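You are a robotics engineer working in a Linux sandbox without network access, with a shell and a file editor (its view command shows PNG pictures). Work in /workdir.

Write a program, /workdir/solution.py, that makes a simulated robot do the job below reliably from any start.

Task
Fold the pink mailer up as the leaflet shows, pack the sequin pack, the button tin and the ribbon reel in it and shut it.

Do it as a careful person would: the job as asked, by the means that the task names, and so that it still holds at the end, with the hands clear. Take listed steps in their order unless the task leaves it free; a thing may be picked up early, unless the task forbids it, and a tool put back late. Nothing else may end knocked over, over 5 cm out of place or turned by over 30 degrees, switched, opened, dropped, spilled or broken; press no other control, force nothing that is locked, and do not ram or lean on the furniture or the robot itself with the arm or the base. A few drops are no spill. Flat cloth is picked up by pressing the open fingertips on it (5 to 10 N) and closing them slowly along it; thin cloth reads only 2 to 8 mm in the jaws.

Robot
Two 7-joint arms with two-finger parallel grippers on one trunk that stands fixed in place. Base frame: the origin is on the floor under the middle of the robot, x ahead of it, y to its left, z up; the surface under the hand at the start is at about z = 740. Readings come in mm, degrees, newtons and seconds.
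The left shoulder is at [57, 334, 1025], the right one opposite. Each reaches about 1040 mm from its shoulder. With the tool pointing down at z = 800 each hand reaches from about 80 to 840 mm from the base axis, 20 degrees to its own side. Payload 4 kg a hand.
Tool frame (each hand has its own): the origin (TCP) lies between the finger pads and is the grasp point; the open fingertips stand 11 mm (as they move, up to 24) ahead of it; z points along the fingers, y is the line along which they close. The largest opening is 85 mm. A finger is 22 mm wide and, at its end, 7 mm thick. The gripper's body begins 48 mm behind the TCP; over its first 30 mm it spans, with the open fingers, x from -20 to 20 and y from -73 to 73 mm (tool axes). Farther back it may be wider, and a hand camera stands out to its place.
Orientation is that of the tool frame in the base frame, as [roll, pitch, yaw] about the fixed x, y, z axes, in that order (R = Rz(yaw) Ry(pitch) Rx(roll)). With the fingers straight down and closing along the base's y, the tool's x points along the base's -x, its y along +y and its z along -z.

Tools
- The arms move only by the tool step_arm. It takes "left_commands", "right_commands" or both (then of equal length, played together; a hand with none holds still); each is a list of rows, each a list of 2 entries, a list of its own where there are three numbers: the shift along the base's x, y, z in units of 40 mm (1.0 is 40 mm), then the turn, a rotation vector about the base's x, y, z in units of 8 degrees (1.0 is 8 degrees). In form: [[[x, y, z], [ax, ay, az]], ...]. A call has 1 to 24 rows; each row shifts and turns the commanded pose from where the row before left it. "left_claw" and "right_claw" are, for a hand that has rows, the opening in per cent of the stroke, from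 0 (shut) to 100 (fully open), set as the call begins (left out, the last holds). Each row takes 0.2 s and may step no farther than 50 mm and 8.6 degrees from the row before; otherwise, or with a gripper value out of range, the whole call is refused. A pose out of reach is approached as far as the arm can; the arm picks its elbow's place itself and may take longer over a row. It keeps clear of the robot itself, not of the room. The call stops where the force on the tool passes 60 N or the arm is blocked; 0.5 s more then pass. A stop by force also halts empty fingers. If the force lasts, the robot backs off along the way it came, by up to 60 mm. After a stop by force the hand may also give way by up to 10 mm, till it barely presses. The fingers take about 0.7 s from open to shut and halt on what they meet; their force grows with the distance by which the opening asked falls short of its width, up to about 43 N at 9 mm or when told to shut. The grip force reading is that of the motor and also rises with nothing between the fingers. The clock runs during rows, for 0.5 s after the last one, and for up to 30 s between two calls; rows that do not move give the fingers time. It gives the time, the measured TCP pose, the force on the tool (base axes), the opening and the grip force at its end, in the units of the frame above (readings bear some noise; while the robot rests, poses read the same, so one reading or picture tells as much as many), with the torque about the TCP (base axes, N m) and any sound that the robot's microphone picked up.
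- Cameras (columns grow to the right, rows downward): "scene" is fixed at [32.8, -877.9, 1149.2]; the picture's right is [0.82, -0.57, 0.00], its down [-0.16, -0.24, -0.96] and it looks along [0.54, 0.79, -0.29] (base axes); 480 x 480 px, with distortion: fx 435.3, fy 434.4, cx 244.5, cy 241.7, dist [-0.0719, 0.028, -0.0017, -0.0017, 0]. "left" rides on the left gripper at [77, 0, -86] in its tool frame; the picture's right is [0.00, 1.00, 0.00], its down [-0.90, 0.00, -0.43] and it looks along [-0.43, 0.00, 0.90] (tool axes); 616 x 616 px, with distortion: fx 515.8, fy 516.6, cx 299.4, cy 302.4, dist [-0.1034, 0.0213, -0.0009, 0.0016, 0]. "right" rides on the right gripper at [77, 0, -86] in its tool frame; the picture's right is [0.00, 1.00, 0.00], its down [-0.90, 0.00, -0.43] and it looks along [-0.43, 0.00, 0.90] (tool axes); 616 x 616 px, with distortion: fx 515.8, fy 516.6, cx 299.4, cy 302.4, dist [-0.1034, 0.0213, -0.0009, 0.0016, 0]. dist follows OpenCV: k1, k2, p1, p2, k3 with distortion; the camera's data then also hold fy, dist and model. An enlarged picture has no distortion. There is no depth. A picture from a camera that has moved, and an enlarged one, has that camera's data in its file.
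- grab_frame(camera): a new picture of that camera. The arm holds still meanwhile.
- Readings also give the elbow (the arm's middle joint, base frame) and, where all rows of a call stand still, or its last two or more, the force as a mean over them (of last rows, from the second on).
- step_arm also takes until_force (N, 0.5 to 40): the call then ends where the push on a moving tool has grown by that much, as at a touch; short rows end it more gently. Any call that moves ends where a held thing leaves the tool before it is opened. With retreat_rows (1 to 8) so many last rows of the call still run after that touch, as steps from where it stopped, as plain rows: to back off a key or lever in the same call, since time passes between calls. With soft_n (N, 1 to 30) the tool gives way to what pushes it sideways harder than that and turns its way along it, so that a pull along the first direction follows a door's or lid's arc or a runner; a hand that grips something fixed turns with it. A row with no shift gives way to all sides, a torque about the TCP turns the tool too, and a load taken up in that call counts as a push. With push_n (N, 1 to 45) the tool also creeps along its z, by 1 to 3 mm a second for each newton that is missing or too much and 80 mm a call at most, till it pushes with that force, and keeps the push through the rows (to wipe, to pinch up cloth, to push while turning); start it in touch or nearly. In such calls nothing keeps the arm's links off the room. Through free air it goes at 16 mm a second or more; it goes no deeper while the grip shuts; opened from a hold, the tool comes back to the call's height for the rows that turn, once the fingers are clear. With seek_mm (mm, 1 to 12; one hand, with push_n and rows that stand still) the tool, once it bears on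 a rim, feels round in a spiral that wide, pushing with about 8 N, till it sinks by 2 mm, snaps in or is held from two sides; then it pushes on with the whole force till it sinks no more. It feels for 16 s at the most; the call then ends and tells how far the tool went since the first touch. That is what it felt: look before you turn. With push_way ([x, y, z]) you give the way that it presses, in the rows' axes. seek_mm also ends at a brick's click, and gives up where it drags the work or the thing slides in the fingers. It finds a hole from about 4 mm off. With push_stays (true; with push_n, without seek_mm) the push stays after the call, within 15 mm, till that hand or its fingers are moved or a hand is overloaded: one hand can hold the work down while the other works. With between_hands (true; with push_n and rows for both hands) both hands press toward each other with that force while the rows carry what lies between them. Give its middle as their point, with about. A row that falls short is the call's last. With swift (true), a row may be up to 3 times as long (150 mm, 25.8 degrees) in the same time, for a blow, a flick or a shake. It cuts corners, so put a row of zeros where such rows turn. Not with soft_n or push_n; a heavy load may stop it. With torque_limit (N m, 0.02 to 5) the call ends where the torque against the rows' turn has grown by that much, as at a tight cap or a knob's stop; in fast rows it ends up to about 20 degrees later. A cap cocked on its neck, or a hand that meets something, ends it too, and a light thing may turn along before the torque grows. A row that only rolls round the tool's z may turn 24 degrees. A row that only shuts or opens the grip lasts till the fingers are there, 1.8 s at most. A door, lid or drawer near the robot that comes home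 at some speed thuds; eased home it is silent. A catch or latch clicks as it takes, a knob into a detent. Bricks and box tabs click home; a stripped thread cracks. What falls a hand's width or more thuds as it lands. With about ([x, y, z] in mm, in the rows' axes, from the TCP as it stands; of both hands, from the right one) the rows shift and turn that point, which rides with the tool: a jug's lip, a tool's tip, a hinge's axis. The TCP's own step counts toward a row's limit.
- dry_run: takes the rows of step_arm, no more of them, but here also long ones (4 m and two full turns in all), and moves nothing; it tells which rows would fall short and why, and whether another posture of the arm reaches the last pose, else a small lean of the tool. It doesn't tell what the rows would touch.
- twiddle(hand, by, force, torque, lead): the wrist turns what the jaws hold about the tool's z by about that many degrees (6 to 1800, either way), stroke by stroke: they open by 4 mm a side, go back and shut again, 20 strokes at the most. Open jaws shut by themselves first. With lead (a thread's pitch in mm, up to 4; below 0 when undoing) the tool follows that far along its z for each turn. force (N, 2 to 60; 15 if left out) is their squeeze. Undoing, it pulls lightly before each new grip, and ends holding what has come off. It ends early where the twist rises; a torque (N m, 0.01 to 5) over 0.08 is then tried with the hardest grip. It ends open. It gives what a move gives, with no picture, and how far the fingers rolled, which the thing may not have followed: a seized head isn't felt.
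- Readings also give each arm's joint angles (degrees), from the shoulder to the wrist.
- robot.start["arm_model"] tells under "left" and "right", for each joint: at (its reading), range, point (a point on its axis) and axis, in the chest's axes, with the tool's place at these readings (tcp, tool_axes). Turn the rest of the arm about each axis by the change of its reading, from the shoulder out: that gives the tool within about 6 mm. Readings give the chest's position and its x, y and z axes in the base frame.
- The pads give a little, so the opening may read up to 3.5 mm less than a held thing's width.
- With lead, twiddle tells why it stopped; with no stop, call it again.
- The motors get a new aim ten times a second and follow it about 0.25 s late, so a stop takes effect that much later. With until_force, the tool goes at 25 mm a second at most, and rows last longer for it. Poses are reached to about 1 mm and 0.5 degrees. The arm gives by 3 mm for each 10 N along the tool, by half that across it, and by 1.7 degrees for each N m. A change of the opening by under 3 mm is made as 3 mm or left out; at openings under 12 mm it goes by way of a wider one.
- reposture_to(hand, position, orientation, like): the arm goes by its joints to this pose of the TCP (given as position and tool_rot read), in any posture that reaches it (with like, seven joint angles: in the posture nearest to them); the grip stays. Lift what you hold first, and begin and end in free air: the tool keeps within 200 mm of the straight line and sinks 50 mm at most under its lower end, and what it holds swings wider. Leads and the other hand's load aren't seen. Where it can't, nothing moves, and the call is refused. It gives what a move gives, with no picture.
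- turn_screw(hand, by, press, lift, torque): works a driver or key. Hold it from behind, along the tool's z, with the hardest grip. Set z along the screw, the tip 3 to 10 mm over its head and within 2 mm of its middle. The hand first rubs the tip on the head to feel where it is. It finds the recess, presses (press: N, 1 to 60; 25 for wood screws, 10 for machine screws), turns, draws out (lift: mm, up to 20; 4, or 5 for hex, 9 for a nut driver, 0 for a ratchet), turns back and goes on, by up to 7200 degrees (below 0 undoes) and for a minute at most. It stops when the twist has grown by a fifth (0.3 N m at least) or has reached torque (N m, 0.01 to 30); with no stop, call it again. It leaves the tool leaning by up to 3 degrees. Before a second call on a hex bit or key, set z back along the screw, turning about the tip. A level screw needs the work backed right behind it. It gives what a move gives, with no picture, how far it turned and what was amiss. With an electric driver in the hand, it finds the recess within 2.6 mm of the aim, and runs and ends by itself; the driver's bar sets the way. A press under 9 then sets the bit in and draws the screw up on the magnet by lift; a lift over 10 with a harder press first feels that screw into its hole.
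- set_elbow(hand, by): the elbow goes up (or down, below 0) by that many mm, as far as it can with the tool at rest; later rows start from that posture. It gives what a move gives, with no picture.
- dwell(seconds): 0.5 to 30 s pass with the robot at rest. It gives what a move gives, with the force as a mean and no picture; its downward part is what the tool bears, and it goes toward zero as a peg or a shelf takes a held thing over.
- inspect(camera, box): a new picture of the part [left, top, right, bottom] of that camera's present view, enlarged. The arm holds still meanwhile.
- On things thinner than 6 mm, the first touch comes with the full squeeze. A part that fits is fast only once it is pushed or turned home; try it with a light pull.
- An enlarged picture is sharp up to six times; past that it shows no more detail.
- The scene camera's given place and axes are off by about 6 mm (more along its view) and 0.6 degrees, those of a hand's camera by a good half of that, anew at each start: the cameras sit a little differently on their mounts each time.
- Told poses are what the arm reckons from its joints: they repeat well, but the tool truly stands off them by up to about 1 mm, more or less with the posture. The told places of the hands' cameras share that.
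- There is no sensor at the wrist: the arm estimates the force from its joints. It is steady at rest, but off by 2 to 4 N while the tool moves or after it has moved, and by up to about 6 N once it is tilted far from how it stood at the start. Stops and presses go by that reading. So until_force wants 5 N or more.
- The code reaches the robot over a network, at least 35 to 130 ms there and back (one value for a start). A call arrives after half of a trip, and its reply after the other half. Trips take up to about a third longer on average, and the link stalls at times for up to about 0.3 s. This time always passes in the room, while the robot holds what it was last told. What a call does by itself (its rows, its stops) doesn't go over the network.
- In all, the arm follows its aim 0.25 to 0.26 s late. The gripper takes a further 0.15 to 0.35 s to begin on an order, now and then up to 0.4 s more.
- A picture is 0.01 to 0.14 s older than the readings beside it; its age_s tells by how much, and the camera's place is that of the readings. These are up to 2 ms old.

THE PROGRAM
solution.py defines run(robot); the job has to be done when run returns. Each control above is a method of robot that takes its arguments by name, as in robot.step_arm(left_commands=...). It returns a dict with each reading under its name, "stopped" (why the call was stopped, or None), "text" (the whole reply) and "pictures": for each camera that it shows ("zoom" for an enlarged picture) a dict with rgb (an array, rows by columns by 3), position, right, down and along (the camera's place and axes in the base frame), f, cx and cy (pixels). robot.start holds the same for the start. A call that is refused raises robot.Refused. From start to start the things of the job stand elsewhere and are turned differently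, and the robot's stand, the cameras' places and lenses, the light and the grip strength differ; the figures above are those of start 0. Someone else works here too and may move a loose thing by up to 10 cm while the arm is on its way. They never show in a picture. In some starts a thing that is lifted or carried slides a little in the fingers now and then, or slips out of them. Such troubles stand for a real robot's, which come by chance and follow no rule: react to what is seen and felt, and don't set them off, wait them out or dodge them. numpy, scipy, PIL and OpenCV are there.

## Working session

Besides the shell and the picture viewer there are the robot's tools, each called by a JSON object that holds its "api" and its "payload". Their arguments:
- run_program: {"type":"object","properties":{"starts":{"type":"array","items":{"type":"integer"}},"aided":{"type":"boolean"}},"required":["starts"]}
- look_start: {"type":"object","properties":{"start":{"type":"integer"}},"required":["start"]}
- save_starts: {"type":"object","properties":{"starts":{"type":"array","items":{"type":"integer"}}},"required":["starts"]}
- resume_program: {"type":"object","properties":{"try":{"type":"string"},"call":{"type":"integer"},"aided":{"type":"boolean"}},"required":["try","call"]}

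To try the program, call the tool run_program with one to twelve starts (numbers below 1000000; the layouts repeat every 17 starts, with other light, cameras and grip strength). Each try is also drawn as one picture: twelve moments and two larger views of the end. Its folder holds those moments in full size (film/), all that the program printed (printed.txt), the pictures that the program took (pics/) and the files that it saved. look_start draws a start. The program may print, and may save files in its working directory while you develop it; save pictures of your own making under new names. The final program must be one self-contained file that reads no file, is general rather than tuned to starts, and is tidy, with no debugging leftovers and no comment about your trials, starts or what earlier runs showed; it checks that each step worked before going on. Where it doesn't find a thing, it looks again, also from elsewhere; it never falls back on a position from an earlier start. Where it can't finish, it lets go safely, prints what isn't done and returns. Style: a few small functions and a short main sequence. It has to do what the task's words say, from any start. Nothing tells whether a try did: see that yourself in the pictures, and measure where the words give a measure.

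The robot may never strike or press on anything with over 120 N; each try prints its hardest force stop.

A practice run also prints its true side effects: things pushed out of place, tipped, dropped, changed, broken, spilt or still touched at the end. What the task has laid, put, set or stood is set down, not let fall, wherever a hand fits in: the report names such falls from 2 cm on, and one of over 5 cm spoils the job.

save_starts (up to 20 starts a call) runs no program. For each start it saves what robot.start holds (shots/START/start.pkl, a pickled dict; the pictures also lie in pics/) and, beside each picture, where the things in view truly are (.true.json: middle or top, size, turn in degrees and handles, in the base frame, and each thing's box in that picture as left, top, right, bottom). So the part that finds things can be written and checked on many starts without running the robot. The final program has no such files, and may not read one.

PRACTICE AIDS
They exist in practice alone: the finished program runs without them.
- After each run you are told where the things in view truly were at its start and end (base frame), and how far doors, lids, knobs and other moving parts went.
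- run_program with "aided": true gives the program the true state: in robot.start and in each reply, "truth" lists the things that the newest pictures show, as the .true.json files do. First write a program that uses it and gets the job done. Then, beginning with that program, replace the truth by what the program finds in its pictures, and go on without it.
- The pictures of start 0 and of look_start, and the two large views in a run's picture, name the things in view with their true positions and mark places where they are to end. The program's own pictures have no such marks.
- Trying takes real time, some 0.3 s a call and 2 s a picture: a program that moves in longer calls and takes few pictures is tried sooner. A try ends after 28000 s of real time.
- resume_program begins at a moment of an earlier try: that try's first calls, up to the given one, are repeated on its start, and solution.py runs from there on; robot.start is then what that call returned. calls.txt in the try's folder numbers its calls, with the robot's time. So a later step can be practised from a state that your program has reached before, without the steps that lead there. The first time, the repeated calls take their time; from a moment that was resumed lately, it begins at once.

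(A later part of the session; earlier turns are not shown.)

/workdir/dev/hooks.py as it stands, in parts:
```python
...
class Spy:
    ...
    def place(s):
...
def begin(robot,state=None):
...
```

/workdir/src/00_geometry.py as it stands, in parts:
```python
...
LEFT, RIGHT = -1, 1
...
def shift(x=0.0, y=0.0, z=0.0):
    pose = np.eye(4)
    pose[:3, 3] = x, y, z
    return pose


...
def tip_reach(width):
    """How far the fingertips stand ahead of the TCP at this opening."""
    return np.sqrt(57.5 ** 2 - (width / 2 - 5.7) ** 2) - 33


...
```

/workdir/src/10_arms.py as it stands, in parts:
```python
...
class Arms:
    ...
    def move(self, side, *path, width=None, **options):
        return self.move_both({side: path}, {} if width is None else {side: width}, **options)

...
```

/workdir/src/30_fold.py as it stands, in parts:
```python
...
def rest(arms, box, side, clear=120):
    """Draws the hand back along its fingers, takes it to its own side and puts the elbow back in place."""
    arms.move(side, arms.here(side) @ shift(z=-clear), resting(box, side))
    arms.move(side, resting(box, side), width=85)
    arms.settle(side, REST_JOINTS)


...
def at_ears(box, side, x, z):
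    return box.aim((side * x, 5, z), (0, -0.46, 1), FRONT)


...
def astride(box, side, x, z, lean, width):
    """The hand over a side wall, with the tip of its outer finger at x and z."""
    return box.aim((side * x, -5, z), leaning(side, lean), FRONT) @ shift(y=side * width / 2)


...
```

```bash
cd /workdir && ls && cat src/00_geometry.py src/10_arms.py
```

```text
dev
pics
runs
shots
solution.py
src
start0
"""Fold the pink mailer, pack the three things in it and shut it.

Lengths are in mm, angles in degrees, poses are 4 x 4 matrices. The mailer's own frame lies on the
table under the middle of its floor, with x to the right and y toward the lid. A side is -1 (left)
or +1 (right) and also names the hand on that side.
"""
import cv2
import numpy as np
from scipy import ndimage
from scipy.optimize import least_squares
from scipy.spatial.transform import Rotation

LEFT, RIGHT = -1, 1
NAME = {LEFT: "left", RIGHT: "right"}
TABLE_Z = 740.0
CARD = 3.0


class Failed(Exception):
    """A step did not work, and trying it again has not helped."""


# ---------------------------------------------------------------- geometry

def unit(v):
    return np.asarray(v, float) / np.linalg.norm(v)


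def shift(x=0.0, y=0.0, z=0.0):
    pose = np.eye(4)
    pose[:3, 3] = x, y, z
    return pose


def turn(x=0.0, y=0.0, z=0.0):
    pose = np.eye(4)
    pose[:3, :3] = Rotation.from_rotvec([x, y, z], degrees=True).as_matrix()
    return pose


def apply(pose, points):
    return np.asarray(points, float) @ pose[:3, :3].T + pose[:3, 3]


def aim(tips, back, camera):
    """Pose of a hand from its fingertips, the way to its wrist and the way to its camera."""
    z = -unit(back)
    x = unit(camera - z * (z @ camera))
    pose = shift(*tips)
    pose[:3, :3] = np.column_stack([x, np.cross(z, x), z])
    return pose


def leaning(side, angle, y=0.0):
    """The way to the wrist of a hand that leans to its own side."""
    return side * np.sin(np.radians(angle)), y, np.cos(np.radians(angle))


def tip_reach(width):
    """How far the fingertips stand ahead of the TCP at this opening."""
    return np.sqrt(57.5 ** 2 - (width / 2 - 5.7) ** 2) - 33


# ---------------------------------------------------------------- the mailer

def make_panels():
    """name: (parent, point on the hinge, hinge axis, outline), all as the blank lies flat."""
    def mirrored(half):
        return half + [(-x, y) for x, y in half[::-1]]

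    ear = [(95, 61.5), (145, 61.5), (149.5, 66), (149.5, 105), (125, 118.5), (95, 120)]
    wing = [(87, 125), (96, 126.5), (105, 131), (114, 138), (123, 147), (133, 160), (141, 173), (141, 211), (87, 231)]
    panels = {
        "floor": (None, (0, 0), (1, 0), mirrored([(98.2, -59), (98.2, 59)])),
        "front": ("floor", (0, -59), (-1, 0), mirrored([(95, -121), (95, -59)])),
        "back": ("floor", (0, 59), (1, 0), mirrored([(95, 59), (95, 122)])),
        "lid": ("back", (0, 122), (1, 0), mirrored([(87, 122), (87, 236.3)])),
        "tuck": ("lid", (0, 236.3), (1, 0), mirrored([(82, 236.3), (82, 275), (77, 287), (64, 293.5)])),
    }
    for side, name in NAME.items():
        for part, parent, hinge, outline in (
                ("outer", "floor", 98.2, [(98.2, -60.3), (161.4, -60.3), (161.4, 60.3), (98.2, 60.3)]),
                ("top", f"{name} outer", 161.4, [(161.4, -56.5), (168.2, -56.5), (168.2, 56.5), (161.4, 56.5)]),
                ("inner", f"{name} top", 168.2, [(168.2, -56.5), (228.5, -53), (228.5, 53), (168.2, 56.5)]),
                ("front ear", "front", 95, [(x, -y) for x, y in ear[::-1]]),
                ("back ear", "back", 95, ear),
                ("wing", "lid", 87, wing)):
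            panels[f"{name} {part}"] = parent, (side * hinge, 0), (0, -side), [(side * x, y) for x, y in outline[::side]]
    return panels


PANELS = make_panels()


class Mailer:
    """Where the mailer lies, and how far each of its creases is folded."""

    def __init__(self, x, y, yaw):
        self.place = np.array([x, y, yaw], float)
        self.angles = dict.fromkeys(PANELS, 0.0)

    @property
    def pose(self):
        return shift(*self.place[:2], TABLE_Z) @ turn(z=self.place[2])

    def panel(self, name, changed=None):
        """Takes a panel from the flat blank to the base frame, with some angles changed if given."""
        parent, (x, y), axis, _ = PANELS[name]
        if parent is None:
            return self.pose
        angle = (changed or {}).get(name, self.angles[name])
        fold = shift(x, y, CARD / 2) @ turn(*np.multiply(axis, angle)) @ shift(-x, -y, -CARD / 2)
        return self.panel(parent, changed) @ fold

    def aim(self, tips, back, camera):
        return self.pose @ aim(tips, back, camera)


# ---------------------------------------------------------------- the arms

class Arms:
    """Moves the hands. A hand's pose has the tool's axes and lies between the two fingertips."""

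    def __init__(self, robot):
        self.robot = robot
        self.reading = robot.start
        self.goal = {side: self.tcp(side) for side in NAME}
        self.width = {side: self.opening(side) for side in NAME}

    def read(self, side, what):
        return self.reading[f"{NAME[side]}_{what}"]

    def opening(self, side):
        return float(np.clip(self.read(side, "gripper_width"), 0, 85))

    def tcp(self, side):
        pose = shift(*self.read(side, "position"))
        pose[:3, :3] = Rotation.from_euler("xyz", self.read(side, "tool_rot"), degrees=True).as_matrix()
        return pose

    def tips(self, side):
        return self.tcp(side) @ shift(z=tip_reach(self.opening(side)))

    def move(self, side, *path, width=None, **options):
        return self.move_both({side: path}, {} if width is None else {side: width}, **options)

    def move_both(self, paths, widths=None, step=45.0, least=1, **options):
        """Leads the hands through their poses, `step` mm a row at most. True if nothing stopped them."""
        self.width.update(widths or {})
        rows = {side: [] for side in paths}
        for k in range(max(map(len, paths.values()))):
            legs = {}
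            for side, path in paths.items():
                old, new = self.goal[side], path[min(k, len(path) - 1)] @ shift(z=-tip_reach(self.width[side]))
                legs[side] = (new[:3, 3] - old[:3, 3], Rotation.from_matrix(new[:3, :3] @ old[:3, :3].T).as_rotvec(degrees=True))
                self.goal[side] = new
            count = int(np.ceil(max(max(np.linalg.norm(way) / step, np.linalg.norm(angle) / 8.4, least)
                                    for way, angle in legs.values())))
            for side, (way, angle) in legs.items():
                rows[side] += [[list(way / count / 40), list(angle / count / 8)]] * count
        options.update({f"{NAME[side]}_claw": width / 0.85 for side, width in (widths or {}).items()})
        for first in range(0, max(map(len, rows.values())), 24):
            commands = {f"{NAME[side]}_commands": rows[side][first:first + 24] for side in rows}
            self.reading = self.robot.step_arm(**commands, **options)
            if self.reading["stopped"] or "out of reach" in self.reading["text"]:
                self.goal.update({side: self.tcp(side) for side in (NAME if self.reading["stopped"] else paths)})
                return False
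        return True

    def here(self, side):
        """The pose that the hand was last sent to."""
        return self.goal[side] @ shift(z=tip_reach(self.width[side]))

    def grip(self, side, width):
        self.move(side, self.here(side), width=width, least=4)
        return self.opening(side)

    def settle(self, side, joints):
        """Keeps the hand where it is, but brings the arm's joints back near these angles."""
        if np.abs(np.subtract(self.read(side, "joint angles"), joints)).max() > 12:
            goal = self.goal[side]
            self.reading = self.robot.reposture_to(
                hand=NAME[side], position=list(goal[:3, 3]), like=list(joints),
                orientation=list(Rotation.from_matrix(goal[:3, :3]).as_euler("xyz", degrees=True)))

    def wait(self, seconds):
        self.reading = self.robot.dwell(seconds=seconds)
```

```bash
cd /workdir && cat src/30_fold.py dev/hooks.py dev/t2.py dev/build.sh
```

```text
# ---------------------------------------------------------------- folding

REST_JOINTS = (-62, 46, -52, 97, -14, 68, 114)
FRONT, UP = np.array([0, -1.0, 0]), np.array([0, 0, 1.0])
FINGERTIP = np.array([(sx * x, sy * y, z) for x, y, z in ((11, 3.3, 0), (11, 7, -2), (7, 13, -8))
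                      for sx in (-1, 1) for sy in (-1, 1)])


def resting(box, side):
    """Where a hand waits: at its own side, with its camera on the mailer."""
    return box.aim((side * 225, -20, 200), leaning(side, 50), UP)


def rest(arms, box, side, clear=120):
    """Draws the hand back along its fingers, takes it to its own side and puts the elbow back in place."""
    arms.move(side, arms.here(side) @ shift(z=-clear), resting(box, side))
    arms.move(side, resting(box, side), width=85)
    arms.settle(side, REST_JOINTS)


def pin(arms, box, side, x, y, back, camera=FRONT):
    """Presses the card on the table with the shut fingertips."""
    def at(z):
        return box.aim((x, y, z), back, camera)
    arms.move(side, at(20) @ shift(z=-130), at(20), width=0)
    arms.move(side, at(-15), step=9)


def unpin(arms, box, side):
    arms.move(side, shift(z=35) @ arms.here(side), step=18)
    rest(arms, box, side)


def against(box, name, changed, spot, back, camera):
    """The pose in which the fingertips touch the outside of a panel."""
    panel = box.panel(name, changed)
    pose = box.aim((0, 0, 0), back, camera)
    outward = -panel[:3, 2]
    pose[:3, 3] = apply(panel, (*spot, 0)) + outward * np.max(FINGERTIP @ pose[:3, :3].T @ -outward)
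    return pose


def pry(arms, box, side, spot, heading, way, camera):
    """Gets the fingertips under a flap that lies flat, and lifts its edge. The other hand pins the card.

    The flap's edge faces toward `heading` at `spot`. One finger bears on the edge and lifts it by
    friction; the hand then rolls, so that the other finger, on the side `way`, gets below the edge.
    """
    span = 23
    hand = aim((11, way * span / 2, 0), UP, np.array([camera, 0, 0]))
    pinned = arms.tips(-side)[:2, 3]

    def at(inward, up, yaw=-4, roll=-2, lean=0):
        edge = box.pose @ shift(*spot) @ turn(z=heading) @ shift(-inward, -way * span / 2, up)
        return edge @ turn(z=way * yaw) @ turn(y=lean) @ turn(x=-way * roll) @ hand
    arms.move(side, at(-14, 110), at(-14, 20), width=span - 3.3)
    arms.move(side, at(-6, -1), step=10)
    arms.move(side, at(8, -1), step=5)
    arms.move(side, at(9, 11), step=6)
    arms.move(side, at(9, 11, -4, 21), at(7.5, 11, 4, 21), at(7.5, 17, 4, 21, 30), least=2)
    box.place[:2] += arms.tips(-side)[:2, 3] - pinned
    arms.move(side, at(9, 25, 4, 21, 30), at(14, 33, 4, 10, 30), at(26, 38, 0, 0, 30), step=6)


def raise_front(arms, box):
    pin(arms, box, LEFT, 22, 36, leaning(LEFT, 25, 0.1), -FRONT)
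    look(arms, box, RIGHT)
    pry(arms, box, RIGHT, (32, -121), -90, 1, 1)
    arc = [against(box, "front", {"front": angle}, (np.interp(angle, (60, 120), (32, 48)), -104),
                   (0.1, -np.interp(angle, (60, 120), (0.55, 0.3)), 1), FRONT)
           for angle in (60, 75, 90, 105, 120, 135, 151)]
    arms.move(RIGHT, *arc, step=12)
    arms.wait(6)
    arms.move(RIGHT, *arc[:0:-1], step=20)
    box.angles["front"] = 85
    rest(arms, box, RIGHT)
    unpin(arms, box, LEFT)


def raise_back(arms, box):
    pin(arms, box, RIGHT, 15, 192, leaning(RIGHT, 20, -0.2))
    look(arms, box, LEFT)
    pry(arms, box, LEFT, (-141, 192), 180, 1, -1)
    arms.move(LEFT, *[against(box, "left wing", {"left wing": angle}, (-124, 192), leaning(LEFT, 30), UP)
                      for angle in (65, 85, 100)], step=12)
    arms.wait(1)

    def holding(back, wing, depth=0):
        panel = box.panel("left wing", {"back": back, "lid": 0, "left wing": wing})
        return panel @ aim((-111 + depth, 190, CARD / 2), (-1, 0, 0), -FRONT)
    arms.move(LEFT, arms.here(LEFT) @ shift(z=-70), holding(0, 62, -60), width=50)
    arms.move(LEFT, holding(0, 62), step=20)
    arms.grip(LEFT, 0)
    arms.move(RIGHT, shift(z=30) @ arms.here(RIGHT), shift(z=130) @ arms.here(RIGHT))
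    pin(arms, box, RIGHT, 148, 10, leaning(RIGHT, 40))
    arc = [holding(back, np.interp(back, (0, 90, 150), (62, 0, -12))) for back in range(10, 151, 10)]
    arms.move(LEFT, *arc, step=25)
    arms.wait(6)
    arms.move(LEFT, *arc[:7:-1], holding(85, 0), step=25)
    arms.grip(LEFT, 30)
    box.angles["back"] = 85
    rest(arms, box, LEFT, 70)
    unpin(arms, box, RIGHT)


def pin_floor(arms, box, side):
    pin(arms, box, side, side * 11, -3, leaning(side, 17, -0.06))


def fold_ears(arms, box, side):
    """Sweeps both ears in. They are pushed low down, where the push does not tip their walls."""
    for end, wall in ((-1, "front"), (1, "back")):
        ear = f"{NAME[side]} {wall} ear"

        def at(angle, wall_angle):
            back = leaning(side, np.interp(angle, (30, 120), (48, 40)), end * np.interp(angle, (0, 120), (0.05, -0.25)))
            return against(box, ear, {ear: angle, wall: wall_angle}, (side * 138, end * 75), back, FRONT + 0.6 * UP)
        arc = [at(angle, np.interp(angle, (45, 143), (box.angles[wall], 86))) for angle in (-20, 5, 25, 45, 65, 85, 105, 125, 143)]
        arms.move(side, arc[0] @ shift(z=-55), width=0)
        arms.move(side, *arc, step=15)
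        arms.wait(4)
        arms.move(side, at(125, 89), at(105, 92), at(85, 94), at(65, 94), step=15)
        arms.move(side, arms.here(side) @ shift(z=-70))
        box.angles[ear] = 84
    rest(arms, box, side, 0)


def at_ears(box, side, x, z):
    return box.aim((side * x, 5, z), (0, -0.46, 1), FRONT)


def draw_ears(arms, box, side, by):
    """Pinches the tips of both ears and draws them down till the fingers bear on the floor.

    That turns the front and the back wall upright, by about a degree for each mm.
    """
    arms.move(side, at_ears(box, side, 98, 7.6 + by), step=20)
    arms.move(side, at_ears(box, side, 96, 7.6 + by), width=0, least=4)
    arms.move(side, at_ears(box, side, 96, 7), at_ears(box, side, 96, -3), step=4)


def hold_ears(arms, box, side):
    arms.move(side, shift(z=35) @ arms.here(side), step=18)
    arms.move(side, shift(z=55) @ arms.here(side), at_ears(box, side, 101, 90), width=34)
    look(arms, box, -side)
    draw_ears(arms, box, side, 4)


def raise_side(arms, box, side):
    """Lifts the side flap and stands it against the ears."""
    outer = f"{NAME[side]} outer"
    pry(arms, box, side, (side * 228.5, 0), 90 - side * 90, side, -1)
    arms.move(side, box.aim((side * 170, 0, 36), leaning(side, 40), UP),
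              *[against(box, outer, {outer: angle}, (side * 145, 0), leaning(side, 40), UP) for angle in (50, 70, 88)], step=12)
    arms.wait(2)
    arms.move(side, box.aim((side * 230, 0, 50), leaning(side, 45), UP))


def astride(box, side, x, z, lean, width):
    """The hand over a side wall, with the tip of its outer finger at x and z."""
    return box.aim((side * x, -5, z), leaning(side, lean), FRONT) @ shift(y=side * width / 2)


def roll_side(arms, box, side):
    """Rolls the side flap over the ears, with one finger outside the wall and one inside."""
    arms.move(side, astride(box, side, 235, 35, 52, 48), width=48)
    arms.move(side, *[astride(box, side, x, z, 52, 48) for x, z in ((160, 35), (125, 45), (102, 53))], step=12)
    arms.move(side, *[astride(box, side, 102, z, lean, 48) for z, lean in ((52, 35), (50, 20), (26, 10))], step=8)
    arms.move(side, astride(box, side, 103, 14, -2, 37), width=37, least=2)
    arms.move(side, astride(box, side, 108, 14, -9, 34), width=34)


def lock_side(arms, box, side):
    """Pinches the wall, with the inner finger rising so that the tabs ride over the floor, and draws them into their slots."""
    arms.move(side, astride(box, side, 100, 11, 1, 10), width=0, least=2)
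    arms.move(side, astride(box, side, 100, 11, 0, 10), least=3)
    arms.move(side, astride(box, side, 100, 0, 0, 10), step=2)
    arms.move(side, astride(box, side, 100, 11, 0, 10), width=30, least=4)
# ================= dev hooks
LOG=open('log.txt','w')
def log(*a):
    print(*a,file=LOG); LOG.flush()
def fmt(v,d=0): return ",".join(f"{x:.{d}f}" for x in v)
np.set_printoptions(suppress=True,precision=1,linewidth=200)
TRUE={'front wall':'front','back wall':'back','lid':'lid','tuck flap':'tuck'}
for _n in ('left','right'):
    TRUE.update({f'{_n} wall top':f'{_n} top',f'{_n} inner wall':f'{_n} inner',f'{_n} outer wall':f'{_n} outer',f'{_n} lid wing':f'{_n} wing',f'{_n} front ear':f'{_n} front ear',f'{_n} back ear':f'{_n} back ear'})
def short(n): return {'front':'F','back':'B','lid':'lid','tuck':'tuck'}.get(n) or n[0].upper()+''.join(w[0] for w in n.split()[1:])
class Spy:
    """wraps the robot: logs calls with the truth"""
    def __init__(s,robot):
        s.robot=robot; s.start=robot.start; s.truth={}; s.fresh={}; s.box=None; s.n=0; s.quiet=False; s.last={}; s.note(robot.start); s.scene=robot.start.get('pictures',{}).get('scene'); s.films=set(); s.film=None
    def note(s,r):
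        s.fresh={t['name']:t for t in r.get('truth',[])}; s.truth.update(s.fresh)
    def angles(s):
        return {v:s.truth['pink mailer '+k]['now'] for k,v in TRUE.items() if 'pink mailer '+k in s.truth}
    def place(s):
        m=s.truth['pink mailer']; x,y,yaw=*m['centre'][:2],m['yaw']
        P=[];Q=[]
        for k,p in (('left outer wall',(-98.2,0)),('right outer wall',(98.2,0)),('front wall',(0,-59)),('back wall',(0,59))):
            t=s.fresh.get('pink mailer '+k)
            if t: P.append(p); Q.append(t['pivot'][:2])
        P.append((0,0));Q.append((x,y))
        def res(v): return np.r_[(apply(shift(v[0],v[1])@turn(z=v[2]),np.c_[P,np.zeros(len(P))])[:,:2]-Q).ravel(),(v[2]-yaw)]
        return least_squares(res,[x,y,yaw]).x
    def state(s):
        out=[]
        m=s.fresh.get('pink mailer')
        if m:
            v=(*m['centre'],m['yaw'],m['tilt'])
            if v!=s.last.get('M'): out.append('M'+fmt(v)); s.last['M']=v
        for k,v in TRUE.items():
            t=s.fresh.get('pink mailer '+k)
            if t and abs(t['now']-s.last.get(v,0))>=1: out.append(f"{short(v)}={t['now']:.0f}"); s.last[v]=t['now']
        return ' '.join(out)
    def __getattr__(s,name):
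        f=getattr(s.robot,name)
        def call(**kw):
            import sys
            r=f(**kw); s.n+=1; s.note(r); s.reply=r
            fr=sys._getframe(1)
            while fr.f_code.co_name in ('move','move_both','wait','grip','settle','<listcomp>'): fr=fr.f_back
            tag=f"{s.n} {fr.f_code.co_name}"
            if 'left_position' in r and name not in('grab_frame','inspect'):
                inv=np.linalg.inv(s.box.pose) if s.box else np.eye(4); hs=[]
                for h in ('left','right'):
                    F=np.array(r[h+'_force'])
                    key=np.r_[r[h+'_position'],F/3]; moved=np.abs(key-s.last.get(h,key+9)).max()>2
                    if h+'_commands' in kw or kw.get('hand')==h or moved:
                        s.last[h]=key
                        R=Rotation.from_euler('xyz',r[h+'_tool_rot'],degrees=True).as_matrix(); w=r[h+'_gripper_width']
                        hs.append(f"{h[0]}({fmt(apply(inv,r[h+'_position']+R[:,2]*tip_reach(min(max(w,0),85))))}) F{fmt(inv[:3,:3]@F)}"+(f" w{w:.1f}" if h+'_claw' in kw else ''))
                ex=[l[:160] for l in r['text'].split('\n') if not l.startswith(('left_','right_','time','chest','left joints','right joints','stops so far'))]
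                st=s.state()
                if not s.quiet or ex or st: log(tag,f"t{r['time']:.0f}",*hs,st,*ex)
                if s.film and s.film(fr.f_code.co_name,s.n): s.zoom()
            return r
        return call
    def save(s):
        import pickle
        pickle.dump(dict(place=s.place(),fresh=s.fresh,angles=s.angles(),pic=s.reply['pictures'],reading={k:v for k,v in s.reply.items() if k not in('pictures','truth')}),open(f'look{s.n:03d}.pkl','wb')); log(s.n,'look',s.state())
    def zoom(s,P=(0,0,60),half=190):
        p=s.scene or SCENE
        P=apply(s.box.pose,P); q=P-p['position']; z=q@p['along']; c=np.array([p['f']*(q@p['right'])/z+p['cx'],p['f']*(q@p['down'])/z+p['cy']])
        h=max(half*p['f']/z,40); c=np.clip(c,h,480-h)
        s.note(s.robot.inspect(camera='scene',box=[int(c[0]-h),int(c[1]-h),int(c[0]+h),int(c[1]+h)])); s.n+=1
        st=s.state()
        if st: log(s.n,'zoom',st)
def true_look(arms,box,side=None,*a,**k):
    spy=arms.robot
    if not spy.truth: return
    if side: spy.grab_frame(camera=NAME[side]); spy.save()
    box.place[:]=spy.place(); box.angles.update(spy.angles())
def begin(robot,state=None):
    import pickle,os
    global SCENE
    spy=Spy(robot)
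    s=int(os.getcwd().split('start')[-1]) if 'start' in os.getcwd() else 15
    if spy.scene is None:
        SCENE=pickle.load(open(f'/workdir/shots/{s%17}/start.pkl','rb'))['pictures']['scene']
    arms=Arms(spy)
    for sd in NAME:
        fz=arms.read(sd,'force')[2]
        if fz>15: arms.goal[sd]=shift(z=-18)@arms.goal[sd]
    box=Mailer(*(spy.place() if 'pink mailer' in spy.truth else getattr(robot,'place',(530,0,-90)))); spy.box=box
    return spy,arms,box
look=true_look
def run(robot):
    spy,arms,box=begin(robot)
    look(arms,box,RIGHT)
    arms.goal[LEFT]=box.aim((-11,-3,-15),leaning(LEFT,17,-0.06),FRONT)@shift(z=-tip_reach(0))
    hold_ears(arms,box,LEFT); log('STAGE hold',spy.n)
    roll_side(arms,box,RIGHT); log('STAGE rollR',spy.n)
    arms.move(LEFT,at_ears(box,LEFT,96,8),step=6); arms.grip(LEFT,16); draw_ears(arms,box,LEFT,12); log('STAGE drawn',spy.n)
    lock_side(arms,box,RIGHT); rest(arms,box,RIGHT); look(arms,box,RIGHT)
    arms.move(LEFT,at_ears(box,LEFT,96,9),step=6); arms.grip(LEFT,34); arms.move(LEFT,shift(z=100)@arms.here(LEFT)); rest(arms,box,LEFT,0); look(arms,box,LEFT); log('STAGE lockR',spy.n)
    pin_floor(arms,box,RIGHT); look(arms,box,LEFT); raise_side(arms,box,LEFT); log('STAGE raiseL',spy.n); roll_side(arms,box,LEFT); log('STAGE rollL',spy.n); lock_side(arms,box,LEFT)
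    rest(arms,box,LEFT); unpin(arms,box,RIGHT); look(arms,box,LEFT); look(arms,box,RIGHT); log('STAGE lockL',spy.n)
#!/bin/bash
# build.sh test-file : sources + hooks + test
cd /workdir; cat src/[0-8]*.py dev/hooks.py "$1" > solution.py
```

```bash
cd /workdir && ls runs && cat runs/021_start15/log.txt | cut -c1-170; cat dev/t1.py; cat dev/chk.py; cat dev/offline.py
```

```text
002_start0
003_start0
004_start15
005_start15
006_start15
007_start15
008_start15
009_start15
010_start15
011_start15
012_start15
013_start15
014_start0
014_start11
014_start15
015_start15
016_start15
017_start15
018_start15
019_start15
020_start15
021_start15
1 look M539,0,741,-92,0 F=82 B=79 lid=1 Lw=5 Lfe=82 Lbe=78 Rt=8 Ri=2 Ro=44 Rfe=82 Rbe=80
2 hold_ears t239 l(-10,-5,20) F-1,1,-1 r(232,-2,50) F2,-0,-1 M538,0,741,-92,0
3 hold_ears t241 l(-101,3,90) F-0,0,-1 w33.9 
4 look 
5 draw_ears t242 l(-97,3,11) F-1,-1,1 
6 draw_ears t244 l(-95,3,11) F-0,1,-0 w3.1 M537,-2,742,-93,0 Lfe=88 Lbe=88
7 draw_ears t246 l(-93,3,7) F-2,-5,18 M537,-1,741,-93,0 F=85 B=82 Lfe=90 Lbe=90
STAGE hold 7
8 roll_side t249 r(221,-5,54) F3,-0,0 w48.7 
9 roll_side t252 r(89,-5,73) F5,-1,1 M537,-1,742,-93,0 Rt=28 Ri=13 Ro=91 Rfe=92 Rbe=92
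10 roll_side t255 r(78,-5,34) F4,1,5 M537,-1,741,-93,0 Rt=74 Ri=60 Rfe=90
11 roll_side t256 l(-93,2,7) F-2,-0,2 r(84,-6,14) F-0,-1,-0 w36.7 M537,-1,742,-93,0 Ri=79 Ro=89 stopped in row 2 (right hand): the held thing left the tool; the commanded
12 roll_side t258 r(91,-4,12) F0,-0,2 w33.6 M538,-2,741,-92,0 Ri=89
STAGE rollR 12
13 run t258 l(-95,5,7) F-0,-1,1 M539,0,742,-93,0 Rt=73 Ri=91 Rbe=90
14 run t260 l(-96,7,7) F-1,-1,-0 w16.0 M539,0,741,-93,0 Lfe=82 Lbe=82
15 draw_ears t261 l(-98,5,19) F-0,-1,-0 Lbe=80
16 draw_ears t263 l(-96,6,19) F-2,-1,1 w3.1 Lfe=89 Lbe=89
17 draw_ears t265 l(-94,7,8) F-1,-6,22 F=91 B=91 Lfe=91 Lbe=91
STAGE drawn 17
18 lock_side t266 r(95,-4,11) F-2,-0,-0 w9.5 M540,-1,742,-93,0 Rt=69 Ri=111
19 lock_side t267 r(95,-4,11) F-1,0,-0 
20 lock_side t269 r(95,-4,10) F2,-4,18 M540,-1,741,-93,0
21 lock_side t270 r(95,-5,11) F-2,1,-2 w30.8 M540,-1,742,-93,0 Rt=67 Ri=101
22 rest t274 r(226,-19,200) F0,-0,0 M541,-1,742,-93,0 Ri=90
23 rest t275 r(225,-19,200) F2,-2,0 w85.1 Ri=87
24 rest t276 r(225,-21,201) F1,-2,-0 Ri=85
25 look Rw=1
26 run t278 l(-96,6,8) F-0,-1,-1 M543,1,742,-93,0 Ri=63
27 run t280 l(-96,6,9) F-0,-1,-0 w33.9 M543,0,741,-93,0 F=86 Lfe=82 Lbe=79
28 run t281 l(-97,6,108) F-1,1,-1 
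29 rest t284 l(-225,-19,200) F-0,1,-1 Rt=65
30 rest t285 l(-224,-20,200) F-0,1,0 w85.1 
31 rest t286 l(-225,-20,200) F-1,0,1 
32 look 
STAGE lockR 32
33 pin t290 r(10,-3,20) F-0,-0,0 w0.0 
34 pin t291 r(10,-2,3) F9,-8,32 Rt=56 Ri=74 Ro=84 Rfe=89
35 look 
36 pry t294 l(-254,-1,21) F-1,0,1 w19.9 M543,1,741,-93,0
37 pry t295 l(-246,-1,0) F-1,-1,2 
38 pry t296 l(-241,-1,0) F-13,-1,2 
39 pry t297 l(-240,-1,11) F-12,-1,-1 Lt=5 Li=5
40 pry t300 l(-232,-0,9) F-5,1,1 Lt=8 Li=8 Lo=2
41 pry t302 l(-212,-0,33) F-1,3,-1 B=86 Lt=11 Li=10 Lo=16 Rt=54 Ri=76
42 raise_side t304 l(-110,-0,48) F-2,0,-0 M544,0,741,-93,0 F=85 Lt=7 Li=2 Lo=88 Lw=9 Lfe=89 Lbe=89 Rt=53 Ri=77
43 raise_side t307 
44 raise_side t308 l(-230,-0,50) F1,0,0 Lo=44 Lfe=82 Lbe=82
STAGE raiseL 44
45 roll_side t311 l(-220,-5,54) F1,1,-1 w47.9 M544,1,741,-93,0
46 roll_side t314 l(-88,-5,74) F-3,2,-0 Lt=28 Li=13 Lo=90 Lfe=90 Lbe=90
47 roll_side t317 l(-77,-6,32) F-0,-0,3 Lt=96 Li=30
48 roll_side t318 l(-87,-4,19) F-8,-3,10 w38.4 Li=56
49 roll_side t319 l(-95,-2,22) F-14,-4,19 w36.1 Li=66 Lo=89
STAGE rollL 49
50 lock_side t320 l(-91,-4,17) F3,2,8 w17.9 Lt=78 Li=92 Rt=52 Ri=78
51 lock_side t321 l(-95,-4,17) F-1,-1,9 Lt=70 Li=110
52 lock_side t323 l(-95,-4,15) F-4,-3,26 Lt=80 Li=100 Lo=90 heard: click, click
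53 lock_side t324 l(-94,-6,11) F-1,-0,-2 w30.5 F=86 Li=99
54 rest t328 l(-224,-21,200) F1,1,-0 
55 rest t329 l(-224,-22,199) F-1,0,0 w85.1 
56 rest t330 l(-225,-20,200) F-1,0,0 
57 unpin t331 r(11,-3,20) F0,-1,1 M542,-2,741,-93,0 B=87 Rt=46 Ri=72 Ro=74 Rfe=88
58 rest t334 r(224,-20,200) F1,0,2 Rt=40 Ri=63 Ro=51 Rfe=85
59 rest t336 r(225,-20,200) F2,0,1 w85.1 
60 rest t336 r(224,-20,200) F2,0,1 
61 look Rbe=84
62 look 
STAGE lockL 62
look=true_look
def stages(arms,box):
    return dict(front=lambda:raise_front(arms,box),back=lambda:raise_back(arms,box),
      earsL=lambda:(fold_ears(arms,box,LEFT),look(arms,box,LEFT),unpin(arms,box,RIGHT)),
      earsR=lambda:fold_ears(arms,box,RIGHT),sideR=lambda:(roll_side(arms,box,RIGHT),look(arms,box,RIGHT),unpin(arms,box,LEFT)),
      sideL=lambda:(pin(arms,box,RIGHT,25,0,leaning(RIGHT,25)),roll_side(arms,box,LEFT),unpin(arms,box,RIGHT),look(arms,box,LEFT)))
def run(robot):
    spy,arms,box=begin(robot)
    for s in NAME: rest(arms,box,s,0)
    for k,f in stages(arms,box).items():
        f(); log('STAGE',k,spy.n)
        if k in ('front','back'): look(arms,box,RIGHT)
import sys,glob; sys.path.insert(0,'/workdir/dev'); import geo, numpy as np
exec(''.join(open(f).read() for f in sorted(glob.glob('/workdir/src/[0-8]*.py'))))
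def sh(n): return {'front':'F','back':'B','lid':'lid','tuck':'tuck','floor':'floor'}.get(n) or n[0].upper()+''.join(w[0] for w in n.split()[1:])
def mk(**a):
    b=Mailer(0,0,0); inv={sh(n):n for n in PANELS}
    for k,v in a.items(): b.angles[inv[k]]=v
    return b
def H(pose,w):
    t=shift(z=-TABLE_Z)@pose@shift(z=-tip_reach(w)); return t[:3,3],t[:3,:3],w
def chk(tag,b,pose,w,changed={},lim=6,other=None):
    ang={sh(n):v for n,v in {**b.angles,**changed}.items()}
    best={}
    for k,n,d in geo.clear(*H(pose,w),ang,lim):
        key=(k.rstrip('+-').replace('fing','pad'),n); best[key]=min(best.get(key,99),d)
    print(tag,np.round(pose[:3,3]-[0,0,740]),' '.join(f'{k}/{n}:{d:.0f}' for (k,n),d in best.items()),'' if other is None else f'gap {geo.gap(H(pose,w),other):.0f}')
import sys,os; sys.path.insert(0,'/workdir/dev'); os.makedirs('/tmp/off',exist_ok=True); os.chdir('/tmp/off')
import fake
for place in eval(sys.argv[1]):
    g={}; exec(compile(open('/workdir/solution.py').read(),'solution','exec'),g)
    r=fake.Fake(15,place); r.verbose=len(sys.argv)>2
    init=g['Spy'].__init__
    def quiet(s,robot): init(s,robot); s.quiet=True; s.zoom=lambda *a,**k:None
    g['Spy'].__init__=quiet
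    g['run'](r); print('==',place,'time',round(r.t))
    for l in open('log.txt'): print(l.replace(' F0,0,0','').rstrip())
```

View /workdir/start0/pics/000_scene.png

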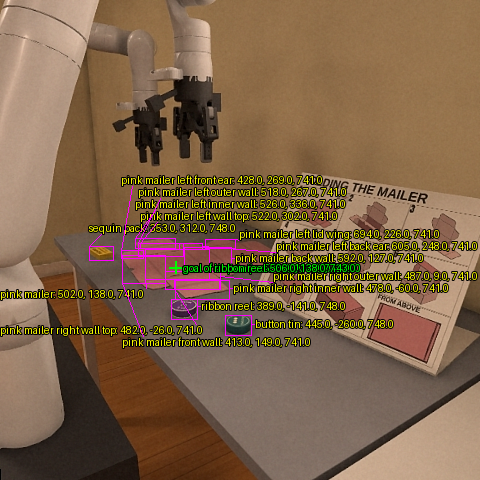

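```bash
cd /workdir && sed -n 125,135p runs/021_start15/calls.txt | cut -c1-200; cat > dev/t3.py <<'EOF'
look=true_look
def run(robot):
    spy,arms,box=begin(robot)
    box.place[:]=(539,0,-92); 
    look(arms,box,RIGHT)
    arms.width={LEFT:0,RIGHT:0}
    arms.goal[LEFT]=at_ears(box,LEFT,96,-3)@shift(z=-tip_reach(0))
    for z in (4,-2,-6,-10,-14):
        arms.move(RIGHT,astride(box,RIGHT,100,z,0,10),step=2)
        if 'click' in arms.reading['text']: break
    arms.move(RIGHT,astride(box,RIGHT,100,11,0,10),width=30,least=4)
    rest(arms,box,RIGHT); look(arms,box,RIGHT)
EOF
dev/build.sh dev/t3.py
```

```text
125 258.5 s step_arm
126 260.2 s step_arm
127 261.0 s step_arm
128 262.7 s step_arm
129 264.6 s step_arm
130 266.1 s step_arm
131 267.2 s step_arm
132 269.0 s step_arm
133 270.3 s step_arm
134 273.9 s step_arm
135 275.2 s step_arm
```

{"api": "resume_program", "payload": {"try": "021_start15", "call": 131, "aided": true}}

```text
start 15: the program ran to its end; ended at 280 s after 11 calls; force stops 0; side effects: trim mailer is still touched; trim mailer left front ear is still touched; trim mailer left back ear is still touched; trim mailer left side is still touched; picture: runs/022_start15/film.png
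truly, at the start (base frame, mm): pink mailer middle [530.0, -3.0, 741.0], turned -94.0 degrees; sequin pack middle [460.0, 423.0, 748.0], turned 19.0 degrees; pink mailer inside top [534.0, -4.0, 743.0], turned -94.0 degrees; button tin middle [371.0, -319.0, 748.0], turned 6.0 degrees; ribbon reel middle [487.0, -328.0, 748.0], turned 5.0 degrees; pink mailer left inner wall middle [544.0, 195.0, 741.0], turned to 0.0 degrees (shut 90.0, open 0.0); pink mailer left wall top middle [542.0, 161.0, 741.0], turned to 0.0 degrees (shut 90.0, open 0.0); pink mailer left outer wall middle [539.0, 126.0, 741.0], turned to -0.0 degrees (shut 90.0, open 0.0); pink mailer left front ear middle [450.0, 124.0, 741.0], turned to -0.0 degrees (shut 90.0, open 0.0); pink mailer left back ear middle [627.0, 111.0, 741.0], turned to 0.0 degrees (shut 90.0, open 0.0); pink mailer right inner wall middle [516.0, -202.0, 741.0], turned to 0.0 degrees (shut 90.0, open 0.0); pink mailer front wall middle [440.0, 3.0, 741.0], turned to 0.0 degrees (shut 90.0, open 0.0); pink mailer right wall top middle [518.0, -168.0, 741.0], turned to 0.0 degrees (shut 90.0, open 0.0); pink mailer right outer wall middle [521.0, -133.0, 741.0], turned to -0.0 degrees (shut 90.0, open 0.0); pink mailer left lid wing middle [717.0, 94.0, 741.0], turned to 0.0 degrees (shut 90.0, open 0.0); pink mailer right front ear middle [432.0, -118.0, 741.0], turned to -0.0 degrees (shut 90.0, open 0.0)
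truly, at the end (base frame, mm): pink mailer middle [541.0, -1.0, 742.0], turned -93.0 degrees; sequin pack middle [460.0, 423.0, 748.0], turned 19.0 degrees; pink mailer inside top [545.0, -1.0, 743.0], turned -93.0 degrees; button tin middle [371.0, -319.0, 748.0], turned 6.0 degrees; ribbon reel middle [487.0, -328.0, 748.0], turned 5.0 degrees; pink mailer left front ear middle [514.0, 96.0, 771.0], turned to 90.4 degrees (shut 90.0, open 0.0); pink mailer left back ear middle [578.0, 93.0, 771.0], turned to 90.2 degrees (shut 90.0, open 0.0); pink mailer left outer wall middle [547.0, 129.0, 742.0], turned to 0.4 degrees (shut 90.0, open 0.0); pink mailer left wall top middle [549.0, 164.0, 742.0], turned to 0.0 degrees (shut 90.0, open 0.0); pink mailer front wall middle [483.0, 2.0, 773.0], turned to 91.4 degrees (shut 90.0, open 0.0); pink mailer left inner wall middle [551.0, 198.0, 742.0], turned to -0.0 degrees (shut 90.0, open 0.0); pink mailer left lid wing middle [599.0, 107.0, 862.0], turned to 4.8 degrees (shut 90.0, open 0.0); pink mailer back wall middle [599.0, -3.0, 773.0], turned to 91.4 degrees (shut 90.0, open 0.0); pink mailer lid middle [596.0, -3.0, 862.0], turned to 0.8 degrees (shut 90.0, open 0.0); pink mailer right lid wing middle [590.0, -113.0, 863.0], turned to 1.1 degrees (shut 90.0, open 0.0); pink mailer right inner wall middle [537.0, -78.0, 781.0], turned to 84.3 degrees (shut 90.0, open 0.0)
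truly, parts that move: pink mailer left inner wall turns from 90 (shut) to 0 (open) degrees: 0 at the start, 0 to 0 on the way, -0 at the end; pink mailer left wall top turns from 90 (shut) to 0 (open) degrees: 0 at the start, 0 to 0 on the way, 0 at the end; pink mailer left outer wall turns from 90 (shut) to 0 (open) degrees: -0 at the start, -0 to 0.7 on the way, 0.4 at the end; pink mailer left front ear turns from 90 (shut) to 0 (open) degrees: -0 at the start, -0 to 91.1 on the way, 90.4 at the end; pink mailer left back ear turns from 90 (shut) to 0 (open) degrees: 0 at the start, 0 to 90.8 on the way, 90.2 at the end; pink mailer right inner wall turns from 90 (shut) to 0 (open) degrees: 0 at the start, 0 to 110.7 on the way, 84.3 at the end; pink mailer front wall turns from 90 (shut) to 0 (open) degrees: 0 at the start, 0 to 91.4 on the way, 91.4 at the end; pink mailer right wall top turns from 90 (shut) to 0 (open) degrees: 0 at the start, 0 to 73.9 on the way, 67 at the end
```

```bash
cd /workdir && cat runs/022_start15/log.txt | cut -c1-200; ls runs/022_start15/pics | tail -3; python3 - <<'EOF'
import pickle,glob
d=pickle.load(open(sorted(glob.glob('/workdir/runs/022_start15/look*.pkl'))[0],'rb'))
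for k,v in d['fresh'].items():
    if 'right' in k or k=='pink mailer': print({a:b for a,b in v.items() if a not in('box',)})
EOF
```

```text
1 look M540,-1,742,-93,0 F=91 B=91 Lw=5 Lfe=90 Lbe=90 Rt=69 Ri=111 Ro=90 Rfe=90 Rbe=90
2 run t269 l(-95,5,7) F-0,-5,20 r(95,-5,10) F1,-2,11 M540,-1,741,-93,0
3 run t270 r(95,-5,10) F3,-5,22 
4 run t271 r(95,-5,9) F4,-7,26 
5 run t272 r(95,-4,5) F3,-4,27 M541,-1,741,-93,0
6 run t273 r(95,-3,3) F4,-5,31 
7 run t274 r(94,-6,11) F-2,0,-0 w30.5 M541,-1,742,-93,0 Rt=67 Ri=101
8 rest t278 r(225,-20,200) F-0,-0,1 Ri=90
9 rest t279 r(225,-21,199) F1,-1,0 w85.1 Ri=87 Ro=89
10 rest t280 r(225,-20,200) F2,-1,1 Ri=84
11 look Rw=1
170_right.png
181_right.json
181_right.png
{'name': 'pink mailer', 'centre': [540.0, -1.0, 742.0], 'size': [196.0, 118.0, 3.0], 'yaw': -93.0, 'tilt': 0, 'foot_top_z': [740.0, 743.0]}
{'name': 'pink mailer right inner wall', 'centre': [536.0, -92.0, 776.0], 'handles': [[536.0, -92.0, 753.0]], 'moves': 'turns', 'axis': [-1.0, 0.05, 0.0], 'pivot': [536.0, -92.0, 807.0], 'now': 110.7, 'shut_open': [90.0, 0.0]}
{'name': 'pink mailer right outer wall', 'centre': [535.0, -99.0, 774.0], 'moves': 'turns', 'axis': [-1.0, 0.05, 0.0], 'pivot': [535.0, -99.0, 742.0], 'now': 90.0, 'shut_open': [90.0, 0.0]}
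{'name': 'pink mailer right front ear', 'centre': [504.0, -94.0, 771.0], 'handles': [[524.0, -95.0, 767.0]], 'moves': 'turns', 'axis': [0.02, 0.0, 1.0], 'pivot': [477.0, -92.0, 774.0], 'now': 89.6, 'shut_open': [90.0, 0.0]}
{'name': 'pink mailer right wall top', 'centre': [536.0, -95.0, 806.0], 'moves': 'turns', 'axis': [-1.0, 0.05, 0.0], 'pivot': [535.0, -99.0, 805.0], 'now': 69.3, 'shut_open': [90.0, 0.0]}
{'name': 'pink mailer right back ear', 'centre': [568.0, -97.0, 771.0], 'handles': [[547.0, -96.0, 767.0]], 'moves': 'turns', 'axis': [0.02, 0.0, -1.0], 'pivot': [594.0, -98.0, 774.0], 'now': 89.6, 'shut_open': [90.0, 0.0]}
```

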